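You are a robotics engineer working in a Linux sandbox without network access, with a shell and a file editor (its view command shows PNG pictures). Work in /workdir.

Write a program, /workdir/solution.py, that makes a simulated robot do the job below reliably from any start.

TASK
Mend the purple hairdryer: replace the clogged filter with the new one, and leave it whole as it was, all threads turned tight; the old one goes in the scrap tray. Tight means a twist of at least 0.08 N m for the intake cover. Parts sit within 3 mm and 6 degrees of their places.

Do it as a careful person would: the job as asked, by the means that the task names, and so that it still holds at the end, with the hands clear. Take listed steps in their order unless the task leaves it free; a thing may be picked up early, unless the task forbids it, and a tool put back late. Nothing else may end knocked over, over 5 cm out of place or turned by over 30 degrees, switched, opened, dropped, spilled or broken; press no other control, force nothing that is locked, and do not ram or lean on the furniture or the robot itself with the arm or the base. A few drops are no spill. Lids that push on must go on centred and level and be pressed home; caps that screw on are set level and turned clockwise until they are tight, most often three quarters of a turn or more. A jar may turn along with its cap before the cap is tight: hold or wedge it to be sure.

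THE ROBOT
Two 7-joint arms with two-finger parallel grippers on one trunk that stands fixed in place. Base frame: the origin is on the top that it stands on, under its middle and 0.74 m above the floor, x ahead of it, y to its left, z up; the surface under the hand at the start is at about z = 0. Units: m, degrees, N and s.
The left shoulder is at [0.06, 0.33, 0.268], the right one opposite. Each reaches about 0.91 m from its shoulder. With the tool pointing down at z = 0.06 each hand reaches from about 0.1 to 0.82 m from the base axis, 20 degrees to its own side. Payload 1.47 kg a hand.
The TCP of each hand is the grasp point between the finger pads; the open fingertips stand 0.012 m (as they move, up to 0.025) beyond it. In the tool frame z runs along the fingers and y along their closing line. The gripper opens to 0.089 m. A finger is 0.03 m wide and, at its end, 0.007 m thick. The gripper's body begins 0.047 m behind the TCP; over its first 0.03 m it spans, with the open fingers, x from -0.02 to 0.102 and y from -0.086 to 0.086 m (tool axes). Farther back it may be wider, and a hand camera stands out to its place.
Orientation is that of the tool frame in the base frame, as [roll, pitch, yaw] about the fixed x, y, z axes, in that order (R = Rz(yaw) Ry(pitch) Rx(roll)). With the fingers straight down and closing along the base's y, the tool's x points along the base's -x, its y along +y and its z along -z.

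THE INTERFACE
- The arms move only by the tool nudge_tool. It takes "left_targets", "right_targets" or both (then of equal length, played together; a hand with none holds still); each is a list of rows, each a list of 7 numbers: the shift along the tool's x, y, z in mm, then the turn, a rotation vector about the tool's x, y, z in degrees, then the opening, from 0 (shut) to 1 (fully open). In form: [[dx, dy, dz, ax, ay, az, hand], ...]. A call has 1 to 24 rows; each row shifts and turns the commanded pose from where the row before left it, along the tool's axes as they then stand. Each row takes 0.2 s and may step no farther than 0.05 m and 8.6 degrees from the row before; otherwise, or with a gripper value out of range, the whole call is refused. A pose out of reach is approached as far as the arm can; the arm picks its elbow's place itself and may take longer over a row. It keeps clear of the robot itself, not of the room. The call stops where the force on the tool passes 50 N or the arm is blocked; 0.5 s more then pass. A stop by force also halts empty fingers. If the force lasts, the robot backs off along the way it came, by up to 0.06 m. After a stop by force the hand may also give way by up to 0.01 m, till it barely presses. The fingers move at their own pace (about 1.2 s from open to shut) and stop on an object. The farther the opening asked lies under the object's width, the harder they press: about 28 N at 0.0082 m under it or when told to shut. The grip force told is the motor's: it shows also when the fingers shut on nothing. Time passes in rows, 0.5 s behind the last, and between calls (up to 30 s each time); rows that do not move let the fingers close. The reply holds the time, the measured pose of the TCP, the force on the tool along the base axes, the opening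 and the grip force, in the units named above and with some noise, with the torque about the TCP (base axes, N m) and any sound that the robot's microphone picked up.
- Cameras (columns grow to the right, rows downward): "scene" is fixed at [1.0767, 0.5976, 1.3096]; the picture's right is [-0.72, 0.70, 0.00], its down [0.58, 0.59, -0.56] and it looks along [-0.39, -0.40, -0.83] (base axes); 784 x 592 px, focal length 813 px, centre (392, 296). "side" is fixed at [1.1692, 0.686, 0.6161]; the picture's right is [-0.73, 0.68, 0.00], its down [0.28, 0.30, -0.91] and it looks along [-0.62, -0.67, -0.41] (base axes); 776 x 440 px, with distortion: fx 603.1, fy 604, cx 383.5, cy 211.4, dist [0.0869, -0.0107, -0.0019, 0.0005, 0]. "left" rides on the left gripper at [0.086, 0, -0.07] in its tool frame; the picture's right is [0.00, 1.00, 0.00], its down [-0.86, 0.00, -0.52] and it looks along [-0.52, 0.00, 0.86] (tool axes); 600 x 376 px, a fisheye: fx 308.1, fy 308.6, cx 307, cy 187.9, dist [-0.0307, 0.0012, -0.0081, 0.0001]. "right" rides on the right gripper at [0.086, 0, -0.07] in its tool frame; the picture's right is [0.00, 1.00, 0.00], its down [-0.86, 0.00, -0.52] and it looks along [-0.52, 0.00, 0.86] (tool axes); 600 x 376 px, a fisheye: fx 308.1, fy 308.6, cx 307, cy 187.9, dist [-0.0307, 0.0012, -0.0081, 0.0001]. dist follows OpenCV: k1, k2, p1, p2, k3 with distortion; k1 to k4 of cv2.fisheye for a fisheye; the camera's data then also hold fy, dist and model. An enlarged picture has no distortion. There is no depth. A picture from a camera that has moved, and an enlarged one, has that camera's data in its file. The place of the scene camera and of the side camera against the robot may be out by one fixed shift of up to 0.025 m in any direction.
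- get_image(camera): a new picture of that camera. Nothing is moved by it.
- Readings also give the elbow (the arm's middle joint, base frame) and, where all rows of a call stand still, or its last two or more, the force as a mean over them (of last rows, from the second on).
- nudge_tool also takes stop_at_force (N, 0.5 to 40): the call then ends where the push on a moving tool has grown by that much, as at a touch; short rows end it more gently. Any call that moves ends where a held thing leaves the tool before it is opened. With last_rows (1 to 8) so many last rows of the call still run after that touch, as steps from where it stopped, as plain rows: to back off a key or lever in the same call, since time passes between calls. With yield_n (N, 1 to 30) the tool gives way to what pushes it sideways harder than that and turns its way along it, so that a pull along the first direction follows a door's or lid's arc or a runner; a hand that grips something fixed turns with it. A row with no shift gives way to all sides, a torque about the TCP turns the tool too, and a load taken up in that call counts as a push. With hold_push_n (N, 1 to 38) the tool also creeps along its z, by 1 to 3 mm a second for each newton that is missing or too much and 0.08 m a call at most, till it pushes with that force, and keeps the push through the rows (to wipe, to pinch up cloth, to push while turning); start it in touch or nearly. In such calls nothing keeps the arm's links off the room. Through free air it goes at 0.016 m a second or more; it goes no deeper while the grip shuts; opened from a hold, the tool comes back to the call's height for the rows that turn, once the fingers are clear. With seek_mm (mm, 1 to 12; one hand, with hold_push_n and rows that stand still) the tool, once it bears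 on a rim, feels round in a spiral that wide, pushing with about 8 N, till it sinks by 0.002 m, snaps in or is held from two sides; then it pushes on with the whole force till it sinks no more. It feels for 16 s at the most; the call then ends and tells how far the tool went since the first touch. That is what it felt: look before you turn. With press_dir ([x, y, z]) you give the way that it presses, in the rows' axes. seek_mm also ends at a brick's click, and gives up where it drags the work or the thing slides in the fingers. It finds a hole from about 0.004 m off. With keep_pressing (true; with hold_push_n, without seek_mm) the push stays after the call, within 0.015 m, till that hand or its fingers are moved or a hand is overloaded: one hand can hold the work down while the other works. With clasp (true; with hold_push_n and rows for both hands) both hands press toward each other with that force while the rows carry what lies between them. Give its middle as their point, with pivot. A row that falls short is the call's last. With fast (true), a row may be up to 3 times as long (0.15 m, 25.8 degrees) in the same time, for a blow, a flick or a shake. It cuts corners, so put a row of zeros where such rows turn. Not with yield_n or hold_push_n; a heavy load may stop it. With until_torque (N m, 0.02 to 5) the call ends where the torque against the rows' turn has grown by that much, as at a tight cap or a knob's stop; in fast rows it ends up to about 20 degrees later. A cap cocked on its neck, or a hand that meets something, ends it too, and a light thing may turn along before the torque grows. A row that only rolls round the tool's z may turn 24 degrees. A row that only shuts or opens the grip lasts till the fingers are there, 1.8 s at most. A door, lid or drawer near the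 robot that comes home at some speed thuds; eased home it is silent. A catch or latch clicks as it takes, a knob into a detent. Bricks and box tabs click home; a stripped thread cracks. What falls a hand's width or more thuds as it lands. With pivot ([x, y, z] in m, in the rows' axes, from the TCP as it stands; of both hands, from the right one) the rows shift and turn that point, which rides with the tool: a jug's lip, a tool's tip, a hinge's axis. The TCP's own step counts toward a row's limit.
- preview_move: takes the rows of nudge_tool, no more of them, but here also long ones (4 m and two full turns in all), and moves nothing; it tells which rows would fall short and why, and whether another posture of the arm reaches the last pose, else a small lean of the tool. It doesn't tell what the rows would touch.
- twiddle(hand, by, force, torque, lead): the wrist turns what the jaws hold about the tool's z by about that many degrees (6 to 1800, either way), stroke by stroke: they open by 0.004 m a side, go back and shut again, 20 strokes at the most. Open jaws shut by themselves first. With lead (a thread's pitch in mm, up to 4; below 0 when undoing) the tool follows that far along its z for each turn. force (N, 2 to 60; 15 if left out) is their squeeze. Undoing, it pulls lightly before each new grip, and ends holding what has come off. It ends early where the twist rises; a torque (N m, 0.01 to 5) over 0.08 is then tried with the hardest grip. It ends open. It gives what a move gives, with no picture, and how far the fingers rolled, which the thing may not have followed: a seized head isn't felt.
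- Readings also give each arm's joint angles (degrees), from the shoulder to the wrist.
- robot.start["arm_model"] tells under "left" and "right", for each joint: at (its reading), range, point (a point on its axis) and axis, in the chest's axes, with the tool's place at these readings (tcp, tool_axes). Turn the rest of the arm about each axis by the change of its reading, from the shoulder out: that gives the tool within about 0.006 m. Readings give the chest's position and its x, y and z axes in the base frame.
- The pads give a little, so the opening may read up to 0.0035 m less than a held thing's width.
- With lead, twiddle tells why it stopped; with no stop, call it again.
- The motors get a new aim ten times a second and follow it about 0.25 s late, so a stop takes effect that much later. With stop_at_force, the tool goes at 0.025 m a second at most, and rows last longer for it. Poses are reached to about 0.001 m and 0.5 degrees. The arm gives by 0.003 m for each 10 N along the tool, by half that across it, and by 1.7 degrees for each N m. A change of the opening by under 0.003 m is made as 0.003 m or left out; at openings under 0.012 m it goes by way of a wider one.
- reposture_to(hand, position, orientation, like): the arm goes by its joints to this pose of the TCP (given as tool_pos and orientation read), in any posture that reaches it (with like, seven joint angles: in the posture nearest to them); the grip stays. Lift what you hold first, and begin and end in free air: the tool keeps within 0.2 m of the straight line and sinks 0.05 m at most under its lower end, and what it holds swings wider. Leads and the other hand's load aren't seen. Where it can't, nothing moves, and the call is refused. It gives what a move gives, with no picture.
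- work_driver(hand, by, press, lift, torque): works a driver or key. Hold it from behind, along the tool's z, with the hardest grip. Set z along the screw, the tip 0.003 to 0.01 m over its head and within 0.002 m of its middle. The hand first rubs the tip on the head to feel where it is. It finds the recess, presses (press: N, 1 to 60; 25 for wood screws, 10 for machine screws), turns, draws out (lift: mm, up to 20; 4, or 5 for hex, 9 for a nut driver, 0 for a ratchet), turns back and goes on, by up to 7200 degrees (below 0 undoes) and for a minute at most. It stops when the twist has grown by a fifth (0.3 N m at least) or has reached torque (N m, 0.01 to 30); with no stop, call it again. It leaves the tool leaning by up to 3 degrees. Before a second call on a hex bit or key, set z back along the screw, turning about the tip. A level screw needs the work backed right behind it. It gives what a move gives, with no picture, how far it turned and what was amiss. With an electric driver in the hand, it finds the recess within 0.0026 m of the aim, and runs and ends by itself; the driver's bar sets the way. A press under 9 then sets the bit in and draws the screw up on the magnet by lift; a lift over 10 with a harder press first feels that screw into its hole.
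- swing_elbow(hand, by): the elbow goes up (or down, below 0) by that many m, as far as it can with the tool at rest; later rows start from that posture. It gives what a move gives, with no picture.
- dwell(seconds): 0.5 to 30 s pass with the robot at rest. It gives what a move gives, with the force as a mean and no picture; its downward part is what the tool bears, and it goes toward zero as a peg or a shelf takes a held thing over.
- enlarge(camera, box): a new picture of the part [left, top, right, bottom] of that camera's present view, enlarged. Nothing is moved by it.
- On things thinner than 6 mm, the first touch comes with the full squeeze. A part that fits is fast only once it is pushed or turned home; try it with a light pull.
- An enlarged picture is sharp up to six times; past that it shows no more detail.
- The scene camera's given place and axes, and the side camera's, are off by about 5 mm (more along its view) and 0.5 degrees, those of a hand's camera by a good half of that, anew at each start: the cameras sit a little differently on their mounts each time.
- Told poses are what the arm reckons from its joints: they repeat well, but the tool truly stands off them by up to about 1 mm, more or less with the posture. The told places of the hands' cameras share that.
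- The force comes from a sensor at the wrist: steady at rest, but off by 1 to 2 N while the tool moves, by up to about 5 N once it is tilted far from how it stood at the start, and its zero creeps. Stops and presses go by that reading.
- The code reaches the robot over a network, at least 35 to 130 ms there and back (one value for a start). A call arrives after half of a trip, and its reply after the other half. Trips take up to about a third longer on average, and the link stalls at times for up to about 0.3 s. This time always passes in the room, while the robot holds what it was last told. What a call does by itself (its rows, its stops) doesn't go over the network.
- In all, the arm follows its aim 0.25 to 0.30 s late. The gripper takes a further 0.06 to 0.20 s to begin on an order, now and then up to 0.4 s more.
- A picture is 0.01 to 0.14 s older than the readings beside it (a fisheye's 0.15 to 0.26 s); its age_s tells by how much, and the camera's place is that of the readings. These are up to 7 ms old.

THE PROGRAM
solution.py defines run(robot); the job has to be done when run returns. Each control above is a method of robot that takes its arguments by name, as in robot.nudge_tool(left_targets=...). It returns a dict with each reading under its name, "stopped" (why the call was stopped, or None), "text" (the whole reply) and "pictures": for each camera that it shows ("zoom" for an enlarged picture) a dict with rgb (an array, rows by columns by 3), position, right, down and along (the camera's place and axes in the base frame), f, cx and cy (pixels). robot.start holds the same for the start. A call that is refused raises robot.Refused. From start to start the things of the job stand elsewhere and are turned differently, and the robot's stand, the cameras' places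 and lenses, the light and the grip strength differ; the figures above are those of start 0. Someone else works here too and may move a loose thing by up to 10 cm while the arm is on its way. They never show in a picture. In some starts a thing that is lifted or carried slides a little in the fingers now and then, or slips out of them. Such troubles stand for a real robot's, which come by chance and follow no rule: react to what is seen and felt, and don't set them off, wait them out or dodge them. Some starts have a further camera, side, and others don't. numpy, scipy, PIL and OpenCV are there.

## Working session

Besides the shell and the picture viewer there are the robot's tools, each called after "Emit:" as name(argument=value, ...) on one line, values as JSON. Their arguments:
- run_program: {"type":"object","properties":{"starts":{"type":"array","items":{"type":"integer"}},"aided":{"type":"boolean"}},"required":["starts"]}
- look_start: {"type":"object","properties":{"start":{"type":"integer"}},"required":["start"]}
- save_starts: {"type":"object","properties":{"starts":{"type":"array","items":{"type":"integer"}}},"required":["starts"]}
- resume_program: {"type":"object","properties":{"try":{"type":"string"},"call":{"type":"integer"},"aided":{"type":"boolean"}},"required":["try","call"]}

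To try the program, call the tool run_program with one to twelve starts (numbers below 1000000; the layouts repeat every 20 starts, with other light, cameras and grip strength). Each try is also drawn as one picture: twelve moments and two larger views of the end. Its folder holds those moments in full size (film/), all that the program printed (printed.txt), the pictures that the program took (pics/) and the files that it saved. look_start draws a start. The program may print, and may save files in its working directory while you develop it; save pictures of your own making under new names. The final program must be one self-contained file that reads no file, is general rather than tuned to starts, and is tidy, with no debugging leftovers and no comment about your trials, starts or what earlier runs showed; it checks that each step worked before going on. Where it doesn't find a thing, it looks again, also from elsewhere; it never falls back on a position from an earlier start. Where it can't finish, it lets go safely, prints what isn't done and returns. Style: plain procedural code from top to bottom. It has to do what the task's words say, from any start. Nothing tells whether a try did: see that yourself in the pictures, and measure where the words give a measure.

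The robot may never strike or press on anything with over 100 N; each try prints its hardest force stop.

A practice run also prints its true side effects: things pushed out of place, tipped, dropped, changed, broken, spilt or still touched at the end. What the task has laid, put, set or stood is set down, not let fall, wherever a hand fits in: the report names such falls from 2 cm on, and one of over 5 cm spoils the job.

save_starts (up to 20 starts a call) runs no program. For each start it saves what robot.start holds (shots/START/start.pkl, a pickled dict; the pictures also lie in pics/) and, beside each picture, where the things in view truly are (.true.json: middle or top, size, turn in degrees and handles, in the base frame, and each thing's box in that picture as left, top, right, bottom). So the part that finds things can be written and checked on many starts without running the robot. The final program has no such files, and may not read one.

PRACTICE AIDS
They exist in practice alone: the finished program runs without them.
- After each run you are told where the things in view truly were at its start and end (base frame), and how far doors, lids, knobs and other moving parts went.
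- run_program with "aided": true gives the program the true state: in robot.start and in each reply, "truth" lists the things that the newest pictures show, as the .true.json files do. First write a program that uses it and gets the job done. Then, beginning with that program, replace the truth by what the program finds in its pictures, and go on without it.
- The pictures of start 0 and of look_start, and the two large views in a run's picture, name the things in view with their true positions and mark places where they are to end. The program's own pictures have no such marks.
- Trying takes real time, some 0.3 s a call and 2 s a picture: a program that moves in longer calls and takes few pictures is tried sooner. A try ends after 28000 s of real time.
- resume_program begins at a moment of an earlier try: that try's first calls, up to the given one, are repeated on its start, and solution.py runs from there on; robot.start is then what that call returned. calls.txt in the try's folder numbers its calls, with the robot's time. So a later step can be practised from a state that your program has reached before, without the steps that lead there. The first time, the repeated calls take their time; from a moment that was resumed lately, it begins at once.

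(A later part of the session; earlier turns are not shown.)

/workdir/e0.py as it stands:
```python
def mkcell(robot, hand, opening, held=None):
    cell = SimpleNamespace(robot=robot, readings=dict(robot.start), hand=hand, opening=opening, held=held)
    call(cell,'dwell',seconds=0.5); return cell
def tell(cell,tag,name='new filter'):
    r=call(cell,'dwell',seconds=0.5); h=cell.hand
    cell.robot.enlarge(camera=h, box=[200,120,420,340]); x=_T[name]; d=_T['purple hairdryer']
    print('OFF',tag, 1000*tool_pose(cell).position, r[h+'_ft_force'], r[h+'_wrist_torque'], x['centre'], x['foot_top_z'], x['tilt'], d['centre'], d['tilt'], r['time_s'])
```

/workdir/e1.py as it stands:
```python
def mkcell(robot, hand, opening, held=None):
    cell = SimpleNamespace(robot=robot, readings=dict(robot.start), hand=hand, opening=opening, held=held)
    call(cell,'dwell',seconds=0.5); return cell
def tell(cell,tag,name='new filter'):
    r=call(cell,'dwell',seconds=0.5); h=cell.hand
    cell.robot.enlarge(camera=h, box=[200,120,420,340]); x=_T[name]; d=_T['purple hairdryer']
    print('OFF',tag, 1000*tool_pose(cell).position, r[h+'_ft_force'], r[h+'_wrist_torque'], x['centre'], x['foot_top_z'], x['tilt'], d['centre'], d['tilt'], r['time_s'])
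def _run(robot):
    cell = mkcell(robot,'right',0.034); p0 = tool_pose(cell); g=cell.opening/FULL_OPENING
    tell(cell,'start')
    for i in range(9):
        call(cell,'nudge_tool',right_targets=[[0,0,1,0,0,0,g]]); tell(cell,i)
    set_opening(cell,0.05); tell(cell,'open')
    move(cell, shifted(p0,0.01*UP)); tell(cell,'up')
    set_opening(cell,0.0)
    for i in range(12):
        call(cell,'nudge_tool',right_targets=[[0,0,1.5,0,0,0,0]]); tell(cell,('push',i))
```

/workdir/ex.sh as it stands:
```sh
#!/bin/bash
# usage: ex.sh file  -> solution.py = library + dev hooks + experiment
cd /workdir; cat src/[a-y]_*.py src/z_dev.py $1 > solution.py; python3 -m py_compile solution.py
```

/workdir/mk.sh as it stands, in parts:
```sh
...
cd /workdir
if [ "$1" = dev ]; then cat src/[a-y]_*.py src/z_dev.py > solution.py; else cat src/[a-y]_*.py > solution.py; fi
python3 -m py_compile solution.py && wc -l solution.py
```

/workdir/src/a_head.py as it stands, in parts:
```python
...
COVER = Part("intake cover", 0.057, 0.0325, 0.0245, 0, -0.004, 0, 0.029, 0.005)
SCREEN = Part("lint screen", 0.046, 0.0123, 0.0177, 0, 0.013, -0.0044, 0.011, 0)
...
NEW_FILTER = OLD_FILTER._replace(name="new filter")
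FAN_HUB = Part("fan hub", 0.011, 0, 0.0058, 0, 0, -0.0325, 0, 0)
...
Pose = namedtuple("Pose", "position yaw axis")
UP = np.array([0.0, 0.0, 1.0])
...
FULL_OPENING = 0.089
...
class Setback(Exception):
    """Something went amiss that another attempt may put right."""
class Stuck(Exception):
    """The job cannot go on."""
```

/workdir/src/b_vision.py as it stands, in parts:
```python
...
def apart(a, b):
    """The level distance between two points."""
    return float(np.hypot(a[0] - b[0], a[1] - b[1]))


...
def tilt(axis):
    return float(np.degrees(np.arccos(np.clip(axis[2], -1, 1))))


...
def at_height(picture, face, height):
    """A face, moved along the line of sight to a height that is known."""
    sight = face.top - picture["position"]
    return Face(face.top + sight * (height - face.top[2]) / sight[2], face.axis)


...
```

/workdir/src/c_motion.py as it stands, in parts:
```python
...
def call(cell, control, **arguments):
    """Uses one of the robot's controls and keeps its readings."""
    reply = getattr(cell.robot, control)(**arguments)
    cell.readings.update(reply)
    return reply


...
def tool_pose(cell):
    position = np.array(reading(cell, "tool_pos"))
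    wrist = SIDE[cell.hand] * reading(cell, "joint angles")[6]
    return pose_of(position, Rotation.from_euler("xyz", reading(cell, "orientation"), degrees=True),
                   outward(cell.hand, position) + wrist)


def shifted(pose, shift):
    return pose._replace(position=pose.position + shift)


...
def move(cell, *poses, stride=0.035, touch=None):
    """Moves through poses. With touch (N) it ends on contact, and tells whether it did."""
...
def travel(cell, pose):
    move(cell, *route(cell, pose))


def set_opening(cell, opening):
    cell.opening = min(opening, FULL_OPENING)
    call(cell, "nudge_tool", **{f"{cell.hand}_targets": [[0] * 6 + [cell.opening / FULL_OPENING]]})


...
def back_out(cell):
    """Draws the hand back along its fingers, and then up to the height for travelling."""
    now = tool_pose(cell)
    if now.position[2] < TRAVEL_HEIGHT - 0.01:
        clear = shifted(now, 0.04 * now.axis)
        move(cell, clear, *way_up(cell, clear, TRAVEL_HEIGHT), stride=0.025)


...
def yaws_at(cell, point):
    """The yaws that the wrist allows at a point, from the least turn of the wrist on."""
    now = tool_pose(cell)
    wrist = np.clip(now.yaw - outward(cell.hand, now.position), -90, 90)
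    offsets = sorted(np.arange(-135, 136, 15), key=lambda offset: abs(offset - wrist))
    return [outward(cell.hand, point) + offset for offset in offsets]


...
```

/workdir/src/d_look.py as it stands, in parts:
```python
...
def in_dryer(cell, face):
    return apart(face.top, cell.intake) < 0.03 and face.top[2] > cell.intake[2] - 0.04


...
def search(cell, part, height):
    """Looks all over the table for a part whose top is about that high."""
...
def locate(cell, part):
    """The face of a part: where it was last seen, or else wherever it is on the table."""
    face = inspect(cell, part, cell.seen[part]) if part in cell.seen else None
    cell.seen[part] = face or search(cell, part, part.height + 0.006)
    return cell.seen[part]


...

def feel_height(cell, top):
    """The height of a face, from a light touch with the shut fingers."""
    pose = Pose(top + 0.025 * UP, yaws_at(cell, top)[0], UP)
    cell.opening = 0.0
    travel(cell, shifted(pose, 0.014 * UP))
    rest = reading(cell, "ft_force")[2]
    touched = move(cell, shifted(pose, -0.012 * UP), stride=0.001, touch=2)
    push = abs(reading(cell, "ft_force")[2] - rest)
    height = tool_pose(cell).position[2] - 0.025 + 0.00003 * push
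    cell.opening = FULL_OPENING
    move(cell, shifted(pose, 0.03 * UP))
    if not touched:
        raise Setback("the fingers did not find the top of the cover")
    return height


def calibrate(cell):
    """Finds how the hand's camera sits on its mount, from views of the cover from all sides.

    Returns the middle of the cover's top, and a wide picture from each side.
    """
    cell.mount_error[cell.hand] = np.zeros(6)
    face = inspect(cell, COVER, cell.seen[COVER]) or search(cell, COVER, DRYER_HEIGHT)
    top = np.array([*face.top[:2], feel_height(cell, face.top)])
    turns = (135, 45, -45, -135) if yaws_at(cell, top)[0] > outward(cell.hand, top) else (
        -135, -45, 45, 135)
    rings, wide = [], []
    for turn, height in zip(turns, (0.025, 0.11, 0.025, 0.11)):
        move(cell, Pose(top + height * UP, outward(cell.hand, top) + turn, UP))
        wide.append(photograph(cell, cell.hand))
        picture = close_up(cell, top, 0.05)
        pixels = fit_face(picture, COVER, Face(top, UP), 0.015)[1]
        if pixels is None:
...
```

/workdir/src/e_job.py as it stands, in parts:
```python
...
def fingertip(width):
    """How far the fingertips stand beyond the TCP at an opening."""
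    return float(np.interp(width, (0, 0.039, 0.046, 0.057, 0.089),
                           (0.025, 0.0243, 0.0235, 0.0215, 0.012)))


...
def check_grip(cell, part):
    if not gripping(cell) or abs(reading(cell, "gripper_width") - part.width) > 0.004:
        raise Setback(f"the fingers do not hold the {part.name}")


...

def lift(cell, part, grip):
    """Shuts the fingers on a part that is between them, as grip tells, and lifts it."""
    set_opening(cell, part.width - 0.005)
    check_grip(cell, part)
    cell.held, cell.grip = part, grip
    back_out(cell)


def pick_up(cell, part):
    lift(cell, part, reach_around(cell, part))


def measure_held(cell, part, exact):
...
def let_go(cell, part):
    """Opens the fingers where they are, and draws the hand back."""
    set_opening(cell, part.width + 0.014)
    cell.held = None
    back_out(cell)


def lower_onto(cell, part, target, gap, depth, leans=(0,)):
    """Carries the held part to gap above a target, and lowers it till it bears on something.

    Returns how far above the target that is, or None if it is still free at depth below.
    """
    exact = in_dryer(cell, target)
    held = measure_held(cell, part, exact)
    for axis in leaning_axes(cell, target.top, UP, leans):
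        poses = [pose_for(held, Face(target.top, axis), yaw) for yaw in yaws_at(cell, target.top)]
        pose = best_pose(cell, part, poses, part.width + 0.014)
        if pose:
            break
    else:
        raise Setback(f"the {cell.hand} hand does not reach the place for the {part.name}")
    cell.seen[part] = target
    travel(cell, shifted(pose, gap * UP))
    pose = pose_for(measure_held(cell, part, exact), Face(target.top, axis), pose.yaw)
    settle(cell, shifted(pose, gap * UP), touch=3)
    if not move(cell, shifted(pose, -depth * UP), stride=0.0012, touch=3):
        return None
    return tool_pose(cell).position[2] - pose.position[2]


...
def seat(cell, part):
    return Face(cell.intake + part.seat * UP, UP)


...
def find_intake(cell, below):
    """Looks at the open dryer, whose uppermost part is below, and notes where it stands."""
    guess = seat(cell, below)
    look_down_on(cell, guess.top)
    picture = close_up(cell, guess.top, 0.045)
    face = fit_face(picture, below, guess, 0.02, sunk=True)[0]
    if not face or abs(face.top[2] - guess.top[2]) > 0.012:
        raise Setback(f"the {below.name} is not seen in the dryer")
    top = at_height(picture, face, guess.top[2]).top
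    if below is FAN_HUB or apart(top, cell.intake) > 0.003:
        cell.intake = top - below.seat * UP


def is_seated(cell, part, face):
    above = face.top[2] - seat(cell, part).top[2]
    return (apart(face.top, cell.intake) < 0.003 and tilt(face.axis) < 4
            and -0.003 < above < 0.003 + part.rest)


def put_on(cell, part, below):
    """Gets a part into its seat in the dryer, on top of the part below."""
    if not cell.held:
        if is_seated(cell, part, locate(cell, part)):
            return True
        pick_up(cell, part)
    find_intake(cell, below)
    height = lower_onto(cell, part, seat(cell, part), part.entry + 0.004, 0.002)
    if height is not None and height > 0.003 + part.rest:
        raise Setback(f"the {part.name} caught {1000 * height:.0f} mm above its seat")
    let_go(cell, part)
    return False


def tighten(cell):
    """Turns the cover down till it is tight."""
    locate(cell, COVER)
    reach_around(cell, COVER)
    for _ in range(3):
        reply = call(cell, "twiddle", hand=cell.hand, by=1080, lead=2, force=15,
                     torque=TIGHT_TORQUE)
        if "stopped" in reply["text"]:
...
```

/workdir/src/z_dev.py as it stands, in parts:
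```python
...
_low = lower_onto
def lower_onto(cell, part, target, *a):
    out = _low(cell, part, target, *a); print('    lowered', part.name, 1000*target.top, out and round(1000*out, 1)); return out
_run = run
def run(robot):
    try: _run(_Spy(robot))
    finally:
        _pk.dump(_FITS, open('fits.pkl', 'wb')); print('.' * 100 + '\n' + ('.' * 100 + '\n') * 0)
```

Emit:
resume_program(try="runs/015_start4", call=173, aided=true)

```text
start 4: the program ran to its end; ended at 316 s after 73 calls; force stops 0; side effects: dr filter is still touched; picture: runs/018_start4/film.png
truly, at the start (base frame, m): new filter middle [0.511, -0.187, 0.021], turned 135.0 degrees; intake cover middle [0.401, -0.098, 0.173], turned 135.0 degrees; scrap top [0.087, 0.121, 0.004], turned 118.0 degrees; purple hairdryer middle [0.358, -0.055, 0.093], turned 135.0 degrees; dryer holder middle [0.37, -0.067, 0.07], turned 135.0 degrees; dryer service board middle [0.356, -0.187, 0.004], turned 135.0 degrees
truly, at the end (base frame, m): new filter middle [0.403, -0.098, 0.172], turned 152.0 degrees; lint screen middle [0.457, -0.294, 0.014], turned 106.0 degrees; intake cover middle [0.345, -0.229, 0.024], turned -29.0 degrees; clogged filter middle [0.087, 0.121, 0.017], turned -172.0 degrees; scrap top [0.087, 0.121, 0.004], turned 118.0 degrees; purple hairdryer middle [0.358, -0.055, 0.093], turned 136.0 degrees; dryer holder middle [0.37, -0.067, 0.07], turned 135.0 degrees; dryer service board middle [0.356, -0.187, 0.004], turned 135.0 degrees; scrap tray middle [0.087, 0.121, 0.012], turned 118.0 degrees
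3 -98.4 204.8] [0.2, 0.4, 2.4] [-0.06, 0.02, -0.01] [0.401, -0.099, 0.179] [0.166, 0.192] 1 [0.357, -0.055, 0.093] 0 282.1
OFF 7 [401.6 -98.  203.6] [0.0, 0.5, 2.5] [-0.07, -0.01, -0.01] [0.401, -0.098, 0.178] [0.164, 0.191] 1 [0.357, -0.055, 0.093] 0 284.1
OFF 8 [401.7 -97.9 202.9] [0.0, 0.6, 3.0] [-0.1, 0.01, -0.01] [0.401, -0.098, 0.177] [0.164, 0.19] 1 [0.357, -0.055, 0.093] 0 286.0
OFF open [401.6 -98.9 201.9] [0.0, 0.2, 0.1] [-0.03, 0.01, -0.02] [0.401, -0.098, 0.177] [0.164, 0.19] 1 [0.357, -0.055, 0.093] 0 288.1
OFF up [401.3 -98.3 220.1] [-0.1, 0.4, -0.3] [-0.06, -0.01, -0.01] [0.401, -0.098, 0.177] [0.164, 0.19] 1 [0.357, -0.055, 0.093] 0 290.5
OFF ('push', 0) [401.2 -97.9 219.3] [0.0, 0.5, -0.3] [-0.07, 0.0, 0.0] [0.401, -0.098, 0.177] [0.164, 0.19] 1 [0.357, -0.055, 0.093] 0 294.0
OFF ('push', 1) [401.3 -98.1 216.9] [-0.2, 0.1, 0.1] [-0.01, -0.01, -0.01] [0.401, -0.098, 0.177] [0.164, 0.19] 1 [0.357, -0.055, 0.093] 0 295.9
OFF ('push', 2) [401.3 -98.1 216.1] [0.0, 0.1, 0.1] [-0.02, 0.01, -0.01] [0.401, -0.098, 0.177] [0.164, 0.19] 1 [0.357, -0.055, 0.093] 0 297.9
OFF ('push', 3) [401.2 -97.7 214.3] [0.5, 0.4, 1.0] [-0.05, 0.02, -0.01] [0.401, -0.098, 0.177] [0.164, 0.19] 1 [0.357, -0.055, 0.093] 0 299.9
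OFF ('push', 4) [401.3 -97.6 214.3] [0.1, 0.4, 2.3] [-0.04, -0.04, -0.01] [0.401, -0.098, 0.177] [0.164, 0.19] 1 [0.357, -0.055, 0.093] 0 301.8
OFF ('push', 5) [401.7 -97.4 213.8] [-0.3, -0.2, 5.1] [-0.05, 0.03, 0.0] [0.402, -0.098, 0.177] [0.163, 0.19] 1 [0.357, -0.055, 0.093] 0 303.8
OFF ('push', 6) [401.8 -97.2 212.6] [0.3, -0.4, 5.0] [-0.07, 0.02, -0.02] [0.401, -0.098, 0.175] [0.162, 0.189] 1 [0.357, -0.055, 0.093] 0 305.7
OFF ('push', 7) [402.3 -97.7 212.3] [-0.7, -0.3, 7.2] [-0.08, 0.06, 0.0] [0.402, -0.098, 0.175] [0.162, 0.188] 0 [0.357, -0.055, 0.093] 0 307.7
OFF ('push', 8) [402.3 -97.4 211. ] [-0.3, -0.4, 7.7] [-0.09, 0.04, 0.0] [0.402, -0.098, 0.174] [0.161, 0.187] 1 [0.357, -0.055, 0.093] 0 309.6
OFF ('push', 9) [402.6 -97.4 209.8] [-0.5, -0.4, 8.3] [-0.06, -0.01, -0.01] [0.402, -0.098, 0.173] [0.159, 0.186] 1 [0.357, -0.055, 0.093] 0 311.6
OFF ('push', 10) [402.7 -97.4 209.6] [-1.0, -0.4, 10.6] [-0.09, 0.06, -0.01] [0.402, -0.098, 0.173] [0.159, 0.186] 1 [0.357, -0.055, 0.093] 0 313.5
OFF ('push', 11) [402.9 -97.2 208.7] [-0.9, -0.3, 10.5] [-0.08, 0.05, -0.01] [0.403, -0.098, 0.172] [0.158, 0.185] 1 [0.358, -0.055, 0.093] 0 315.4
....................................................................................................
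```

```bash
cd /workdir; grep OFF runs/018_start4/printed.txt | cut -c1-200; sed -n 126,134p runs/015_start4/calls.txt
```

```text
OFF start [401.3 -98.2 210.6] [0.2, 0.4, -0.2] [-0.06, 0.03, -0.01] [0.401, -0.099, 0.185] [0.171, 0.198] 1 [0.357, -0.055, 0.093] 0 268.5
OFF 0 [401.2 -98.1 209.6] [0.2, 0.4, -0.2] [-0.06, 0.03, -0.01] [0.401, -0.099, 0.184] [0.17, 0.197] 1 [0.357, -0.055, 0.093] 0 270.4
OFF 1 [401.4 -98.3 208.4] [0.0, 0.4, -0.4] [-0.05, 0.0, -0.01] [0.401, -0.099, 0.183] [0.169, 0.196] 1 [0.357, -0.055, 0.093] 0 272.4
OFF 2 [401.3 -98.3 207.5] [0.0, 0.4, -0.3] [-0.06, 0.0, -0.01] [0.401, -0.099, 0.182] [0.168, 0.195] 1 [0.357, -0.055, 0.093] 0 274.4
OFF 3 [401.2 -98.4 206.4] [0.1, 0.4, -0.3] [-0.06, 0.02, -0.02] [0.401, -0.099, 0.181] [0.167, 0.194] 1 [0.357, -0.055, 0.093] 0 276.3
OFF 4 [401.1 -98.5 205.3] [0.0, 0.3, -0.4] [-0.04, 0.01, -0.01] [0.401, -0.099, 0.179] [0.166, 0.193] 1 [0.357, -0.055, 0.093] 0 278.3
OFF 5 [401.2 -98.5 204.9] [0.5, 0.6, 1.5] [-0.06, 0.0, -0.03] [0.401, -0.099, 0.179] [0.166, 0.192] 1 [0.357, -0.055, 0.093] 0 280.2
OFF 6 [401.3 -98.4 204.8] [0.2, 0.4, 2.4] [-0.06, 0.02, -0.01] [0.401, -0.099, 0.179] [0.166, 0.192] 1 [0.357, -0.055, 0.093] 0 282.1
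OFF 7 [401.6 -98.  203.6] [0.0, 0.5, 2.5] [-0.07, -0.01, -0.01] [0.401, -0.098, 0.178] [0.164, 0.191] 1 [0.357, -0.055, 0.093] 0 284.1
OFF 8 [401.7 -97.9 202.9] [0.0, 0.6, 3.0] [-0.1, 0.01, -0.01] [0.401, -0.098, 0.177] [0.164, 0.19] 1 [0.357, -0.055, 0.093] 0 286.0
OFF open [401.6 -98.9 201.9] [0.0, 0.2, 0.1] [-0.03, 0.01, -0.02] [0.401, -0.098, 0.177] [0.164, 0.19] 1 [0.357, -0.055, 0.093] 0 288.1
OFF up [401.3 -98.3 220.1] [-0.1, 0.4, -0.3] [-0.06, -0.01, -0.01] [0.401, -0.098, 0.177] [0.164, 0.19] 1 [0.357, -0.055, 0.093] 0 290.5
OFF ('push', 0) [401.2 -97.9 219.3] [0.0, 0.5, -0.3] [-0.07, 0.0, 0.0] [0.401, -0.098, 0.177] [0.164, 0.19] 1 [0.357, -0.055, 0.093] 0 294.0
OFF ('push', 1) [401.3 -98.1 216.9] [-0.2, 0.1, 0.1] [-0.01, -0.01, -0.01] [0.401, -0.098, 0.177] [0.164, 0.19] 1 [0.357, -0.055, 0.093] 0 295.9
OFF ('push', 2) [401.3 -98.1 216.1] [0.0, 0.1, 0.1] [-0.02, 0.01, -0.01] [0.401, -0.098, 0.177] [0.164, 0.19] 1 [0.357, -0.055, 0.093] 0 297.9
OFF ('push', 3) [401.2 -97.7 214.3] [0.5, 0.4, 1.0] [-0.05, 0.02, -0.01] [0.401, -0.098, 0.177] [0.164, 0.19] 1 [0.357, -0.055, 0.093] 0 299.9
OFF ('push', 4) [401.3 -97.6 214.3] [0.1, 0.4, 2.3] [-0.04, -0.04, -0.01] [0.401, -0.098, 0.177] [0.164, 0.19] 1 [0.357, -0.055, 0.093] 0 301.8
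OFF ('push', 5) [401.7 -97.4 213.8] [-0.3, -0.2, 5.1] [-0.05, 0.03, 0.0] [0.402, -0.098, 0.177] [0.163, 0.19] 1 [0.357, -0.055, 0.093] 0 303.8
OFF ('push', 6) [401.8 -97.2 212.6] [0.3, -0.4, 5.0] [-0.07, 0.02, -0.02] [0.401, -0.098, 0.175] [0.162, 0.189] 1 [0.357, -0.055, 0.093] 0 305.7
OFF ('push', 7) [402.3 -97.7 212.3] [-0.7, -0.3, 7.2] [-0.08, 0.06, 0.0] [0.402, -0.098, 0.175] [0.162, 0.188] 0 [0.357, -0.055, 0.093] 0 307.7
OFF ('push', 8) [402.3 -97.4 211. ] [-0.3, -0.4, 7.7] [-0.09, 0.04, 0.0] [0.402, -0.098, 0.174] [0.161, 0.187] 1 [0.357, -0.055, 0.093] 0 309.6
OFF ('push', 9) [402.6 -97.4 209.8] [-0.5, -0.4, 8.3] [-0.06, -0.01, -0.01] [0.402, -0.098, 0.173] [0.159, 0.186] 1 [0.357, -0.055, 0.093] 0 311.6
OFF ('push', 10) [402.7 -97.4 209.6] [-1.0, -0.4, 10.6] [-0.09, 0.06, -0.01] [0.402, -0.098, 0.173] [0.159, 0.186] 1 [0.357, -0.055, 0.093] 0 313.5
OFF ('push', 11) [402.9 -97.2 208.7] [-0.9, -0.3, 10.5] [-0.08, 0.05, -0.01] [0.403, -0.098, 0.172] [0.158, 0.185] 1 [0.358, -0.055, 0.093] 0 315.4
126 209.1 s nudge_tool
127 210.2 s dwell
128 210.2 s enlarge
129 211.2 s nudge_tool
130 212.0 s nudge_tool
131 212.8 s nudge_tool
132 214.7 s nudge_tool
133 216.6 s nudge_tool
134 216.7 s preview_move
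```

```bash
cd /workdir; cat e0.py > e1.py; cat >> e1.py <<'E'
def _run(robot):
    cell = mkcell(robot,'right',0.034); p0 = tool_pose(cell); g=cell.opening/FULL_OPENING
    set_opening(cell,0.034)
    tell(cell,'start','clogged filter')
    for i in range(16):
        call(cell,'nudge_tool',right_targets=[[0,0,-2,0,0,0,g]]); tell(cell,i,'clogged filter')
E
./ex.sh e1.py
```

```text
(no output)
```

Emit:
resume_program(try="runs/015_start4", call=131, aided=true)

```text
start 4: the program ran to its end; ended at 248 s after 52 calls; force stops 0; side effects: dr worn is still touched; picture: runs/019_start4/film.png
truly, at the start (base frame, m): new filter middle [0.511, -0.187, 0.021], turned 135.0 degrees; intake cover middle [0.401, -0.098, 0.173], turned 135.0 degrees; scrap top [0.087, 0.121, 0.004], turned 118.0 degrees; purple hairdryer middle [0.358, -0.055, 0.093], turned 135.0 degrees; dryer holder middle [0.37, -0.067, 0.07], turned 135.0 degrees; dryer service board middle [0.356, -0.187, 0.004], turned 135.0 degrees
truly, at the end (base frame, m): new filter middle [0.511, -0.187, 0.021], turned 135.0 degrees; lint screen middle [0.457, -0.294, 0.014], turned 106.0 degrees; intake cover middle [0.345, -0.229, 0.024], turned -29.0 degrees; clogged filter middle [0.4, -0.099, 0.201], turned 136.0 degrees; scrap top [0.087, 0.121, 0.004], turned 118.0 degrees; purple hairdryer middle [0.357, -0.055, 0.093], turned 136.0 degrees; dryer holder middle [0.37, -0.067, 0.07], turned 135.0 degrees; dryer service board middle [0.356, -0.187, 0.004], turned 135.0 degrees; scrap tray middle [0.087, 0.121, 0.012], turned 118.0 degrees
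OFF start [400.  -98.8 195. ] [0.1, 0.7, 0.2] [-0.08, 0.0, -0.01] [0.4, -0.099, 0.169] [0.156, 0.182] 0 [0.357, -0.055, 0.093] 0 216.8
OFF 0 [400.1 -99.  197.1] [0.0, 0.4, -0.1] [-0.03, -0.03, 0.0] [0.4, -0.099, 0.171] [0.158, 0.184] 0 [0.357, -0.055, 0.093] 0 218.7
OFF 1 [400. -99. 199.] [-0.1, 0.3, -0.1] [-0.01, -0.05, -0.01] [0.4, -0.099, 0.173] [0.16, 0.186] 0 [0.357, -0.055, 0.093] 0 220.7
OFF 2 [399.9 -99.  200.9] [0.1, 0.6, 0.0] [-0.05, -0.02, -0.01] [0.4, -0.099, 0.175] [0.162, 0.188] 0 [0.357, -0.055, 0.093] 0 222.6
OFF 3 [400.  -98.7 202.8] [0.3, 0.4, -0.2] [-0.03, 0.02, -0.01] [0.4, -0.099, 0.177] [0.164, 0.19] 0 [0.357, -0.055, 0.093] 0 224.5
OFF 4 [400.  -98.8 204.7] [0.3, 0.3, 0.0] [-0.02, 0.02, -0.02] [0.4, -0.099, 0.179] [0.166, 0.192] 0 [0.357, -0.055, 0.093] 0 226.5
OFF 5 [400.  -98.8 206.8] [-0.1, 0.3, -0.4] [-0.05, -0.01, -0.01] [0.4, -0.099, 0.181] [0.168, 0.194] 0 [0.357, -0.055, 0.093] 0 228.4
OFF 6 [400.1 -99.1 208.6] [0.2, -0.1, -0.5] [0.03, 0.03, -0.01] [0.4, -0.099, 0.183] [0.17, 0.196] 0 [0.357, -0.055, 0.093] 0 230.3
OFF 7 [399.9 -98.9 210.7] [-0.1, 0.6, -0.4] [-0.08, -0.01, -0.01] [0.4, -0.099, 0.185] [0.172, 0.198] 0 [0.357, -0.055, 0.093] 0 232.3
OFF 8 [399.8 -99.  212.6] [-0.3, 0.5, -0.3] [-0.07, -0.05, 0.0] [0.4, -0.099, 0.187] [0.174, 0.2] 0 [0.357, -0.055, 0.093] 0 234.2
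OFF 9 [400.  -98.9 214.5] [-0.1, 0.2, -0.4] [-0.03, 0.0, -0.01] [0.4, -0.099, 0.189] [0.176, 0.202] 0 [0.357, -0.055, 0.093] 0 236.2
OFF 10 [400.  -98.8 216.7] [-0.1, 0.2, -0.1] [-0.03, -0.01, -0.01] [0.4, -0.099, 0.191] [0.177, 0.204] 0 [0.357, -0.055, 0.093] 0 238.1
OFF 11 [400.  -98.9 218.6] [0.0, 0.6, -0.4] [-0.09, 0.0, -0.01] [0.4, -0.099, 0.193] [0.179, 0.206] 0 [0.357, -0.055, 0.093] 0 240.2
OFF 12 [400.  -99.1 221.5] [0.1, 0.4, -0.4] [-0.05, 0.02, -0.01] [0.4, -0.099, 0.196] [0.182, 0.209] 0 [0.357, -0.055, 0.093] 0 242.3
OFF 13 [399.9 -98.9 223. ] [0.1, 0.4, -0.3] [-0.06, 0.0, 0.0] [0.4, -0.099, 0.197] [0.184, 0.21] 0 [0.357, -0.055, 0.093] 0 244.2
OFF 14 [399.9 -99.  225.1] [0.1, 0.5, 0.1] [-0.05, 0.01, -0.02] [0.4, -0.099, 0.199] [0.186, 0.212] 0 [0.357, -0.055, 0.093] 0 246.2
OFF 15 [399.9 -99.1 227. ] [0.0, 0.4, -0.3] [-0.05, 0.0, 0.0] [0.4, -0.099, 0.201] [0.188, 0.214] 0 [0.357, -0.055, 0.093] 0 248.1
....................................................................................................
```

```bash
cd /workdir; cat > ed.py <<'E'
def sub(p,a,b):
    p='/workdir/src/'+p; s=open(p).read(); assert s.count(a)==1,(p,s.count(a),a); open(p,'w').write(s.replace(a,b))
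def redef(p,name,new):
    """replace the top-level function `name`"""
    import re
    p='/workdir/src/'+p; s=open(p).read()
    m=re.search(r'^def '+name+r'\(.*?(?=^\S|\Z)',s,re.S|re.M)
    m=re.search(r'^def '+name+r'\(.*?\n(?=\n\n\S|\n*\Z)',s,re.S|re.M); assert m,name
    open(p,'w').write(s[:m.start()]+new.strip('\n')+'\n'+s[m.end():])
E
python3 - <<'E'
from ed import *
redef('d_look.py','feel_height','''
def feel_height(cell, top, force):
    """The height of a face, where the shut fingers press on it with a force (N)."""
    pose = Pose(top + fingertip(0) * UP, yaws_at(cell, top)[0], UP)
    cell.opening = 0.0
    travel(cell, shifted(pose, 0.012 * UP))
    touched = move(cell, shifted(pose, -(0.012 + 0.0008 * force) * UP), stride=0.001, touch=force)
    height = tool_pose(cell).position[2] - fingertip(0)
    move(cell, shifted(pose, 0.02 * UP))
    if not touched:
        raise Setback("the fingers did not find what they felt for")
    return height
''')
sub('d_look.py','''    top = np.array([*face.top[:2], feel_height(cell, face.top)])
''','''    top = np.array([*face.top[:2], feel_height(cell, face.top, 2)])
    cell.opening = FULL_OPENING
    move(cell, shifted(tool_pose(cell), 0.01 * UP))
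''')
redef('e_job.py','lift','''
def lift(cell, part, grip):
    """Shuts the fingers on a part that is between them, as grip tells, and lifts it."""
    set_opening(cell, part.width - 0.005)
    check_grip(cell, part)
    cell.held, cell.grip = part, grip
    if in_dryer(cell, cell.seen[part]):
        now = tool_pose(cell)
        if move(cell, shifted(now, (part.entry + 0.003) * UP), stride=0.002, touch=4):
            raise Stuck(f"the {part.name} sits so tight that the dryer would come up with it")
    back_out(cell)
''')
sub('e_job.py','''def lower_onto(cell, part, target, gap, depth, leans=(0,)):''','''def lower_onto(cell, part, target, gap, depth, leans=(0,), force=3):''')
sub('e_job.py','''stride=0.0012, touch=3):''','''stride=0.0012, touch=force):''')
sub('e_job.py','''    top = at_height(picture, face, guess.top[2]).top
    if below is FAN_HUB or apart(top, cell.intake) > 0.003:
        cell.intake = top - below.seat * UP
''','''    cell.intake = at_height(picture, face, guess.top[2]).top - below.seat * UP
''')
redef('e_job.py','is_seated','''
def press_home(cell, part, face):
    """Presses a part that has entered its seat down, harder only if it has to be."""
    for force in (15, 25, 36):
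        above = feel_height(cell, face.top, force) - seat(cell, part).top[2]
        if above < 0.001:
            break
    if above > 0.0025:
        raise Setback(f"the {part.name} stays {1000 * above:.0f} mm above its seat")
''')
redef('e_job.py','put_on','''
def put_on(cell, part, below):
    """Gets a part into its seat in the dryer, on top of the part below."""
    if not cell.held:
        face = locate(cell, part)
        above = face.top[2] - seat(cell, part).top[2]
        if in_dryer(cell, face) and apart(face.top, cell.intake) < 0.006:
            if tilt(face.axis) < 4 and part is not NEW_FILTER and above < part.rest + 0.003:
                return True
            if tilt(face.axis) < 10 and part is not COVER and above < part.entry:
                press_home(cell, part, face)
                return True
        pick_up(cell, part)
    find_intake(cell, below)
    height = lower_onto(cell, part, seat(cell, part), part.entry + 0.004, 0.002,
                        force=9 if part is NEW_FILTER else 4)
    if height is not None and height > (0.009 if part is not SCREEN else 0.006):
        raise Setback(f"the {part.name} caught {1000 * height:.0f} mm above its seat")
    let_go(cell, part)
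    return False
''')
sub('z_dev.py','''def lower_onto(cell, part, target, *a):
    out = _low(cell, part, target, *a)''','''_feel = feel_height
def feel_height(cell, top, force):
    out = _feel(cell, top, force); print('    felt', force, round(1000*out, 1), cell.intake is not None and round(1000*(out-cell.intake[2]), 1)); return out
def lower_onto(cell, part, target, *a, **k):
    out = _low(cell, part, target, *a, **k)''')
sub('z_dev.py',"print('.' * 100 + '\\n' + ('.' * 100 + '\\n') * 0)","print(' ' * 3000)")
E
./mk.sh dev
cat > sm.sh <<'E'
#!/bin/bash
# summary of runs
for d in "$@"; do echo "== $d"; grep -E "trying|Stopped|Not done|while|lowered|felt [13][0-9]|felt 25|twiddle|None T|None  |Error|error|preview" $d/printed.txt | sed -E 's/\[[-0-9., ]*\] F.* w [0-9.]+//' | cut -c1-${W:-140}; done
E
chmod +x sm.sh
```

```text
1301 solution.py
```

Emit:
run_program(starts=[4,1,2,3,6,7], aided=true)

```text
start 4: the program ran to its end; ended at 483 s after 321 calls; force stops 0; side effects: none; picture: runs/020_start4/film.png
truly, at the start (base frame, m): new filter middle [0.511, -0.187, 0.021], turned 135.0 degrees; intake cover middle [0.401, -0.098, 0.173], turned 135.0 degrees; scrap top [0.087, 0.121, 0.004], turned 118.0 degrees; purple hairdryer middle [0.358, -0.055, 0.093], turned 135.0 degrees; dryer holder middle [0.37, -0.067, 0.07], turned 135.0 degrees; dryer service board middle [0.356, -0.187, 0.004], turned 135.0 degrees
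truly, at the end (base frame, m): new filter middle [0.402, -0.098, 0.169], turned 152.0 degrees; lint screen middle [0.402, -0.098, 0.178], turned 135.0 degrees; intake cover middle [0.401, -0.098, 0.173], turned 164.0 degrees; clogged filter middle [0.089, 0.122, 0.017], turned -158.0 degrees; scrap top [0.087, 0.121, 0.004], turned 118.0 degrees; dryer leaflet middle [0.326, -0.537, 0.133], turned 135.0 degrees

start 1: the program ran to its end; ended at 472 s after 298 calls; force stops 0; side effects: none; picture: runs/020_start1/film.png
truly, at the start (base frame, m): new filter middle [0.694, 0.079, 0.021], turned 180.0 degrees; intake cover middle [0.553, 0.064, 0.173], turned 180.0 degrees; scrap top [0.179, 0.1, 0.004], turned 171.0 degrees; purple hairdryer middle [0.492, 0.064, 0.093], turned 180.0 degrees; scrap tray middle [0.179, 0.1, 0.012], turned 171.0 degrees; dryer holder middle [0.509, 0.064, 0.07], turned 180.0 degrees
truly, at the end (base frame, m): new filter middle [0.552, 0.065, 0.169], turned 172.0 degrees; lint screen middle [0.552, 0.065, 0.178], turned -1.0 degrees; intake cover middle [0.553, 0.064, 0.173], turned 128.0 degrees; clogged filter middle [0.179, 0.1, 0.017], turned 147.0 degrees; scrap top [0.179, 0.1, 0.004], turned 171.0 degrees

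start 2: the program ran to its end; ended at 478 s after 316 calls; force stops 0; side effects: none; picture: runs/020_start2/film.png
truly, at the start (base frame, m): new filter middle [0.476, -0.223, 0.021], turned 135.0 degrees; intake cover middle [0.366, -0.133, 0.173], turned 135.0 degrees; scrap top [0.076, 0.161, 0.004], turned 139.0 degrees; purple hairdryer middle [0.322, -0.09, 0.093], turned 135.0 degrees; dryer service board middle [0.321, -0.223, 0.004], turned 135.0 degrees; dryer leaflet middle [0.29, -0.572, 0.133], turned 135.0 degrees; dryer holder middle [0.335, -0.102, 0.07], turned 135.0 degrees
truly, at the end (base frame, m): new filter middle [0.366, -0.133, 0.169], turned 153.0 degrees; lint screen middle [0.366, -0.133, 0.178], turned 135.0 degrees; intake cover middle [0.366, -0.134, 0.173], turned 177.0 degrees; clogged filter middle [0.076, 0.163, 0.017], turned -4.0 degrees; scrap top [0.076, 0.161, 0.004], turned 139.0 degrees; dryer leaflet middle [0.29, -0.572, 0.133], turned 135.0 degrees

start 3: the program ran to its end; ended at 330 s after 219 calls; force stops 0; side effects: none; picture: runs/020_start3/film.png
truly, at the start (base frame, m): new filter middle [0.694, 0.079, 0.021], turned 180.0 degrees; intake cover middle [0.553, 0.064, 0.173], turned 180.0 degrees; scrap top [0.153, 0.134, 0.004], turned -149.0 degrees; purple hairdryer middle [0.492, 0.064, 0.093], turned 180.0 degrees
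truly, at the end (base frame, m): new filter middle [0.361, -0.057, 0.021], turned 149.0 degrees; lint screen middle [0.505, -0.072, 0.014], turned 48.0 degrees; intake cover middle [0.501, 0.224, 0.016], turned 15.0 degrees; clogged filter middle [0.155, 0.134, 0.017], turned 144.0 degrees; scrap top [0.153, 0.134, 0.004], turned -149.0 degrees

start 6: the program ran to its end; ended at 446 s after 280 calls; force stops 0; side effects: none; picture: runs/020_start6/film.png
truly, at the start (base frame, m): new filter middle [0.547, -0.223, 0.021], turned 135.0 degrees; intake cover middle [0.436, -0.133, 0.173], turned 135.0 degrees; scrap top [0.099, 0.122, 0.004], turned 162.0 degrees; purple hairdryer middle [0.393, -0.09, 0.093], turned 135.0 degrees; dryer holder middle [0.405, -0.102, 0.07], turned 135.0 degrees; dryer service board middle [0.391, -0.223, 0.004], turned 135.0 degrees; dryer leaflet middle [0.396, -0.609, 0.133], turned 135.0 degrees; scrap tray middle [0.099, 0.122, 0.012], turned 162.0 degrees
truly, at the end (base frame, m): new filter middle [0.437, -0.133, 0.169], turned 150.0 degrees; intake cover middle [0.436, -0.133, 0.173], turned -43.0 degrees; clogged filter middle [0.098, 0.125, 0.017], turned -167.0 degrees; scrap top [0.099, 0.122, 0.004], turned 162.0 degrees; dryer leaflet middle [0.396, -0.609, 0.133], turned 135.0 degrees

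start 7: the program ran to its end; ended at 450 s after 282 calls; force stops 0; side effects: none; picture: runs/020_start7/film.png
truly, at the start (base frame, m): new filter middle [0.511, -0.258, 0.021], turned 135.0 degrees; intake cover middle [0.401, -0.169, 0.173], turned 135.0 degrees; scrap top [0.161, 0.142, 0.004], turned 157.0 degrees; purple hairdryer middle [0.358, -0.125, 0.093], turned 135.0 degrees; dryer holder middle [0.37, -0.138, 0.07], turned 135.0 degrees; dryer service board middle [0.356, -0.258, 0.004], turned 135.0 degrees; scrap tray middle [0.161, 0.142, 0.012], turned 157.0 degrees
truly, at the end (base frame, m): new filter middle [0.402, -0.168, 0.169], turned 151.0 degrees; intake cover middle [0.401, -0.168, 0.173], turned 168.0 degrees; clogged filter middle [0.16, 0.141, 0.017], turned -171.0 degrees; scrap top [0.161, 0.142, 0.004], turned 157.0 degrees; dryer leaflet middle [0.32, -0.613, 0.133], turned 135.0 degrees; purple hairdryer middle [0.357, -0.125, 0.093], turned 136.0 degrees
```

```bash
cd /workdir; ./sm.sh runs/020_start*
```

```text
== runs/020_start1
    # 76 twiddle left  ['fingers rolled: -610.0', 'strokes: 4', 'stopped: it has come off its thread and is still held']
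    lowered intake cover [443.8 -72.5  36.5] 3.9
    lowered lint screen [335.8 -16.5  16.3] 3.0
    lowered clogged filter [178. 100.  30.] -0.5
    lowered new filter [551.6  64.3 182. ] None
    # preview left hand would fall short: row 2, 3, 4, 5 (row 2: the arm is stretched; short by 0.006 m and 3.0 degrees; another posture of 
    # preview left hand would fall short: row 2, 3, 4, 5 (row 2: the arm is stretched; short by 0.006 m and 3.0 degrees; another posture of 
    # preview left hand would fall short: row 2, 3, 4, 5 (row 2: the arm is stretched; short by 0.006 m and 3.0 degrees; another posture of 
    # preview left hand would fall short: row 2, 3, 4, 5 (row 2: the arm is stretched; short by 0.006 m and 6.0 degrees; another posture of 
    # preview left hand would fall short: row 2, 3, 4, 5 (row 2: the arm is stretched; short by 0.006 m and 5.0 degrees; another posture of 
    # preview left hand would fall short: row 2, 3, 4, 5 (row 2: the arm is stretched; short by 0.006 m and 7.0 degrees; another posture of 
    # preview left hand would fall short: row 2, 3, 4, 5 (row 2: the arm is stretched; short by 0.006 m and 7.0 degrees; another posture of 
    # preview left hand would fall short: row 2, 3, 4, 5 (row 2: the arm is stretched; short by 0.007 m and 8.0 degrees; another posture of 
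  trying again: the fingers do not hold the new filter
    felt 15 181.4 -7.1
    lowered lint screen [551.5  64.  184.1] None
    lowered intake cover [551.4  64.3 188.5] 4.8
    # 292 twiddle right  ['fingers rolled: 530.0', 'strokes: 6', 'stopped: the twist at the wrist rose to the torque asked for']
== runs/020_start2
    # 73 twiddle right  ['fingers rolled: -650.0', 'strokes: 5', 'stopped: it has come off its thread and is still held']
    lowered intake cover [ 365.1 -285.1   36.5] 4.0
    lowered lint screen [357.1  98.9  16.3] -5.0
    # preview right hand would fall short: row 4 (row 4: the arm would meet the other arm; short by 0.006 m and 1.0 degrees; no clear postur
    # preview right hand would fall short: row 4 (row 4: the arm would meet the other arm; short by 0.039 m and 2.0 degrees; no clear postur
    # preview right hand would fall short: row 5 (row 5: the arm would meet the other arm; short by 0.024 m and 6.0 degrees; no clear postur
    # preview right hand would fall short: row 4 (row 4: the arm would meet the other arm; short by 0.036 m and 3.0 degrees; no clear postur
    # preview right hand would fall short: row 4 (row 4: the arm would meet the other arm; short by 0.021 m and 4.0 degrees; no clear postur
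    # preview right hand would fall short: row 5 (row 5: the arm would meet the other arm; short by 0.006 m and 2.0 degrees; no clear postur
    # preview right hand would fall short: row 5, 6, 7, 8 (row 5: the arm would meet the other arm; short by 0.056 m and 3.0 degrees; anothe
    lowered clogged filter [ 76. 162.  30.] -0.4
    # preview right hand would fall short: row 2 (row 2: the arm would meet the other arm; short by 0.001 m and 4.0 degrees; no clear postur
    # preview right hand would fall short: row 4 (row 4: the arm would meet the other arm; short by 0.0 m and 4.0 degrees; no clear posture 
    lowered new filter [ 366.4 -133.4  181.7] None
    felt 15 181.7 -6.5
    lowered lint screen [ 366.5 -132.3  183.8] None
    234 346s intake cover None T [310, -265, 24] tilt 0 0.6s
  trying again: the intake cover is no longer where it was
    239 351s intake cover None T [310, -265, 24] tilt 0 0.7s
    lowered intake cover [ 366.6 -132.4  188.2] 10.8
  trying again: the intake cover caught 11 mm above its seat
    lowered intake cover [ 366.5 -132.3  188.2] 10.2
  trying again: the intake cover caught 10 mm above its seat
    lowered intake cover [ 366.6 -132.4  188.2] 4.4
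    # 310 twiddle right  ['fingers rolled: 539.0', 'strokes: 5', 'stopped: the twist at the wrist rose to the torque asked for']
== runs/020_start3
    # 73 twiddle left  ['fingers rolled: -640.0', 'strokes: 5', 'stopped: it has come off its thread and is still held']
    lowered intake cover [500.4 223.5  36.5] -4.7
    lowered lint screen [504.4 -72.5  16.3] 3.1
    lowered clogged filter [154. 134.  30.] -0.7
    lowered new filter [552.4  63.6 181.7] 2.3
Stopped, because the new filter sits so tight that the dryer would come up with it.
    lowered new filter [360.4 -56.4  30. ] 3.5
Not done: put in the new filter; put back the lint screen; put back the intake cover; tighten the intake cover
== runs/020_start4
    # preview right hand would fall short: row 2 (row 2: the arm would meet the other arm; short by 0.024 m and 3.0 degrees; no clear postur
    # 77 twiddle right  ['fingers rolled: -640.0', 'strokes: 5', 'stopped: it has come off its thread and is still held']
    lowered intake cover [ 345.  -231.    36.5] 3.0
  trying again: the right hand touched something
  trying again: the right hand touched something
  trying again: the right hand touched something
  trying again: the right hand touched something
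    lowered lint screen [185.  -55.   16.3] 13.9
    168 253s clogged filter None T [457, -294, 21] tilt 0 0.7s
    174 256s clogged filter None T [457, -294, 21] tilt 0 0.7s
    lowered clogged filter [ 88. 120.  30.] -0.3
    lowered new filter [400.9 -99.4 181.8] 4.4
    felt 15 181.3 -7.0
    lowered lint screen [401.4 -98.6 183.9] None
    lowered intake cover [401.6 -98.7 188.3] 4.5
    # 315 twiddle right  ['fingers rolled: 524.0', 'strokes: 6', 'stopped: the twist at the wrist rose to the torque asked for']
== runs/020_start6
    # 76 twiddle right  ['fingers rolled: -600.0', 'strokes: 4', 'stopped: it has come off its thread and is still held']
    lowered intake cover [ 356.4 -248.9   36.5] 3.1
    lowered lint screen [512.4  31.1  16.3] -5.2
    lowered clogged filter [ 98. 126.  30.] -0.3
    lowered new filter [ 436.7 -132.7  181.8] None
    felt 15 181.7 -6.6
    lowered lint screen [ 438.  -134.3  183.9] 6.9
  trying again: the lint screen caught 7 mm above its seat
    lowered lint screen [ 438.2 -135.   183.9] 3.0
    lowered intake cover [ 437.2 -132.6  188.3] 4.8
    # 274 twiddle right  ['fingers rolled: 528.0', 'strokes: 6', 'stopped: the twist at the wrist rose to the torque asked for']
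== runs/020_start7
    # 73 twiddle right  ['fingers rolled: -650.0', 'strokes: 5', 'stopped: it has come off its thread and is still held']
    lowered intake cover [ 372.7 -316.7   36.5] 3.7
    lowered lint screen [468.7  -0.7  16.3] -4.5
    lowered clogged filter [160. 142.  30.] -0.1
    lowered new filter [ 401.8 -168.8  182.1] 5.9
    felt 15 181.7 -6.9
    lowered lint screen [ 402.1 -168.1  184.2] None
    lowered intake cover [ 402.3 -168.3  188.6] 10.9
  trying again: the intake cover caught 11 mm above its seat
    lowered intake cover [ 402.2 -168.7  188.6] 4.5
    # 276 twiddle right  ['fingers rolled: 526.0', 'strokes: 6', 'stopped: the twist at the wrist rose to the torque asked for']
```

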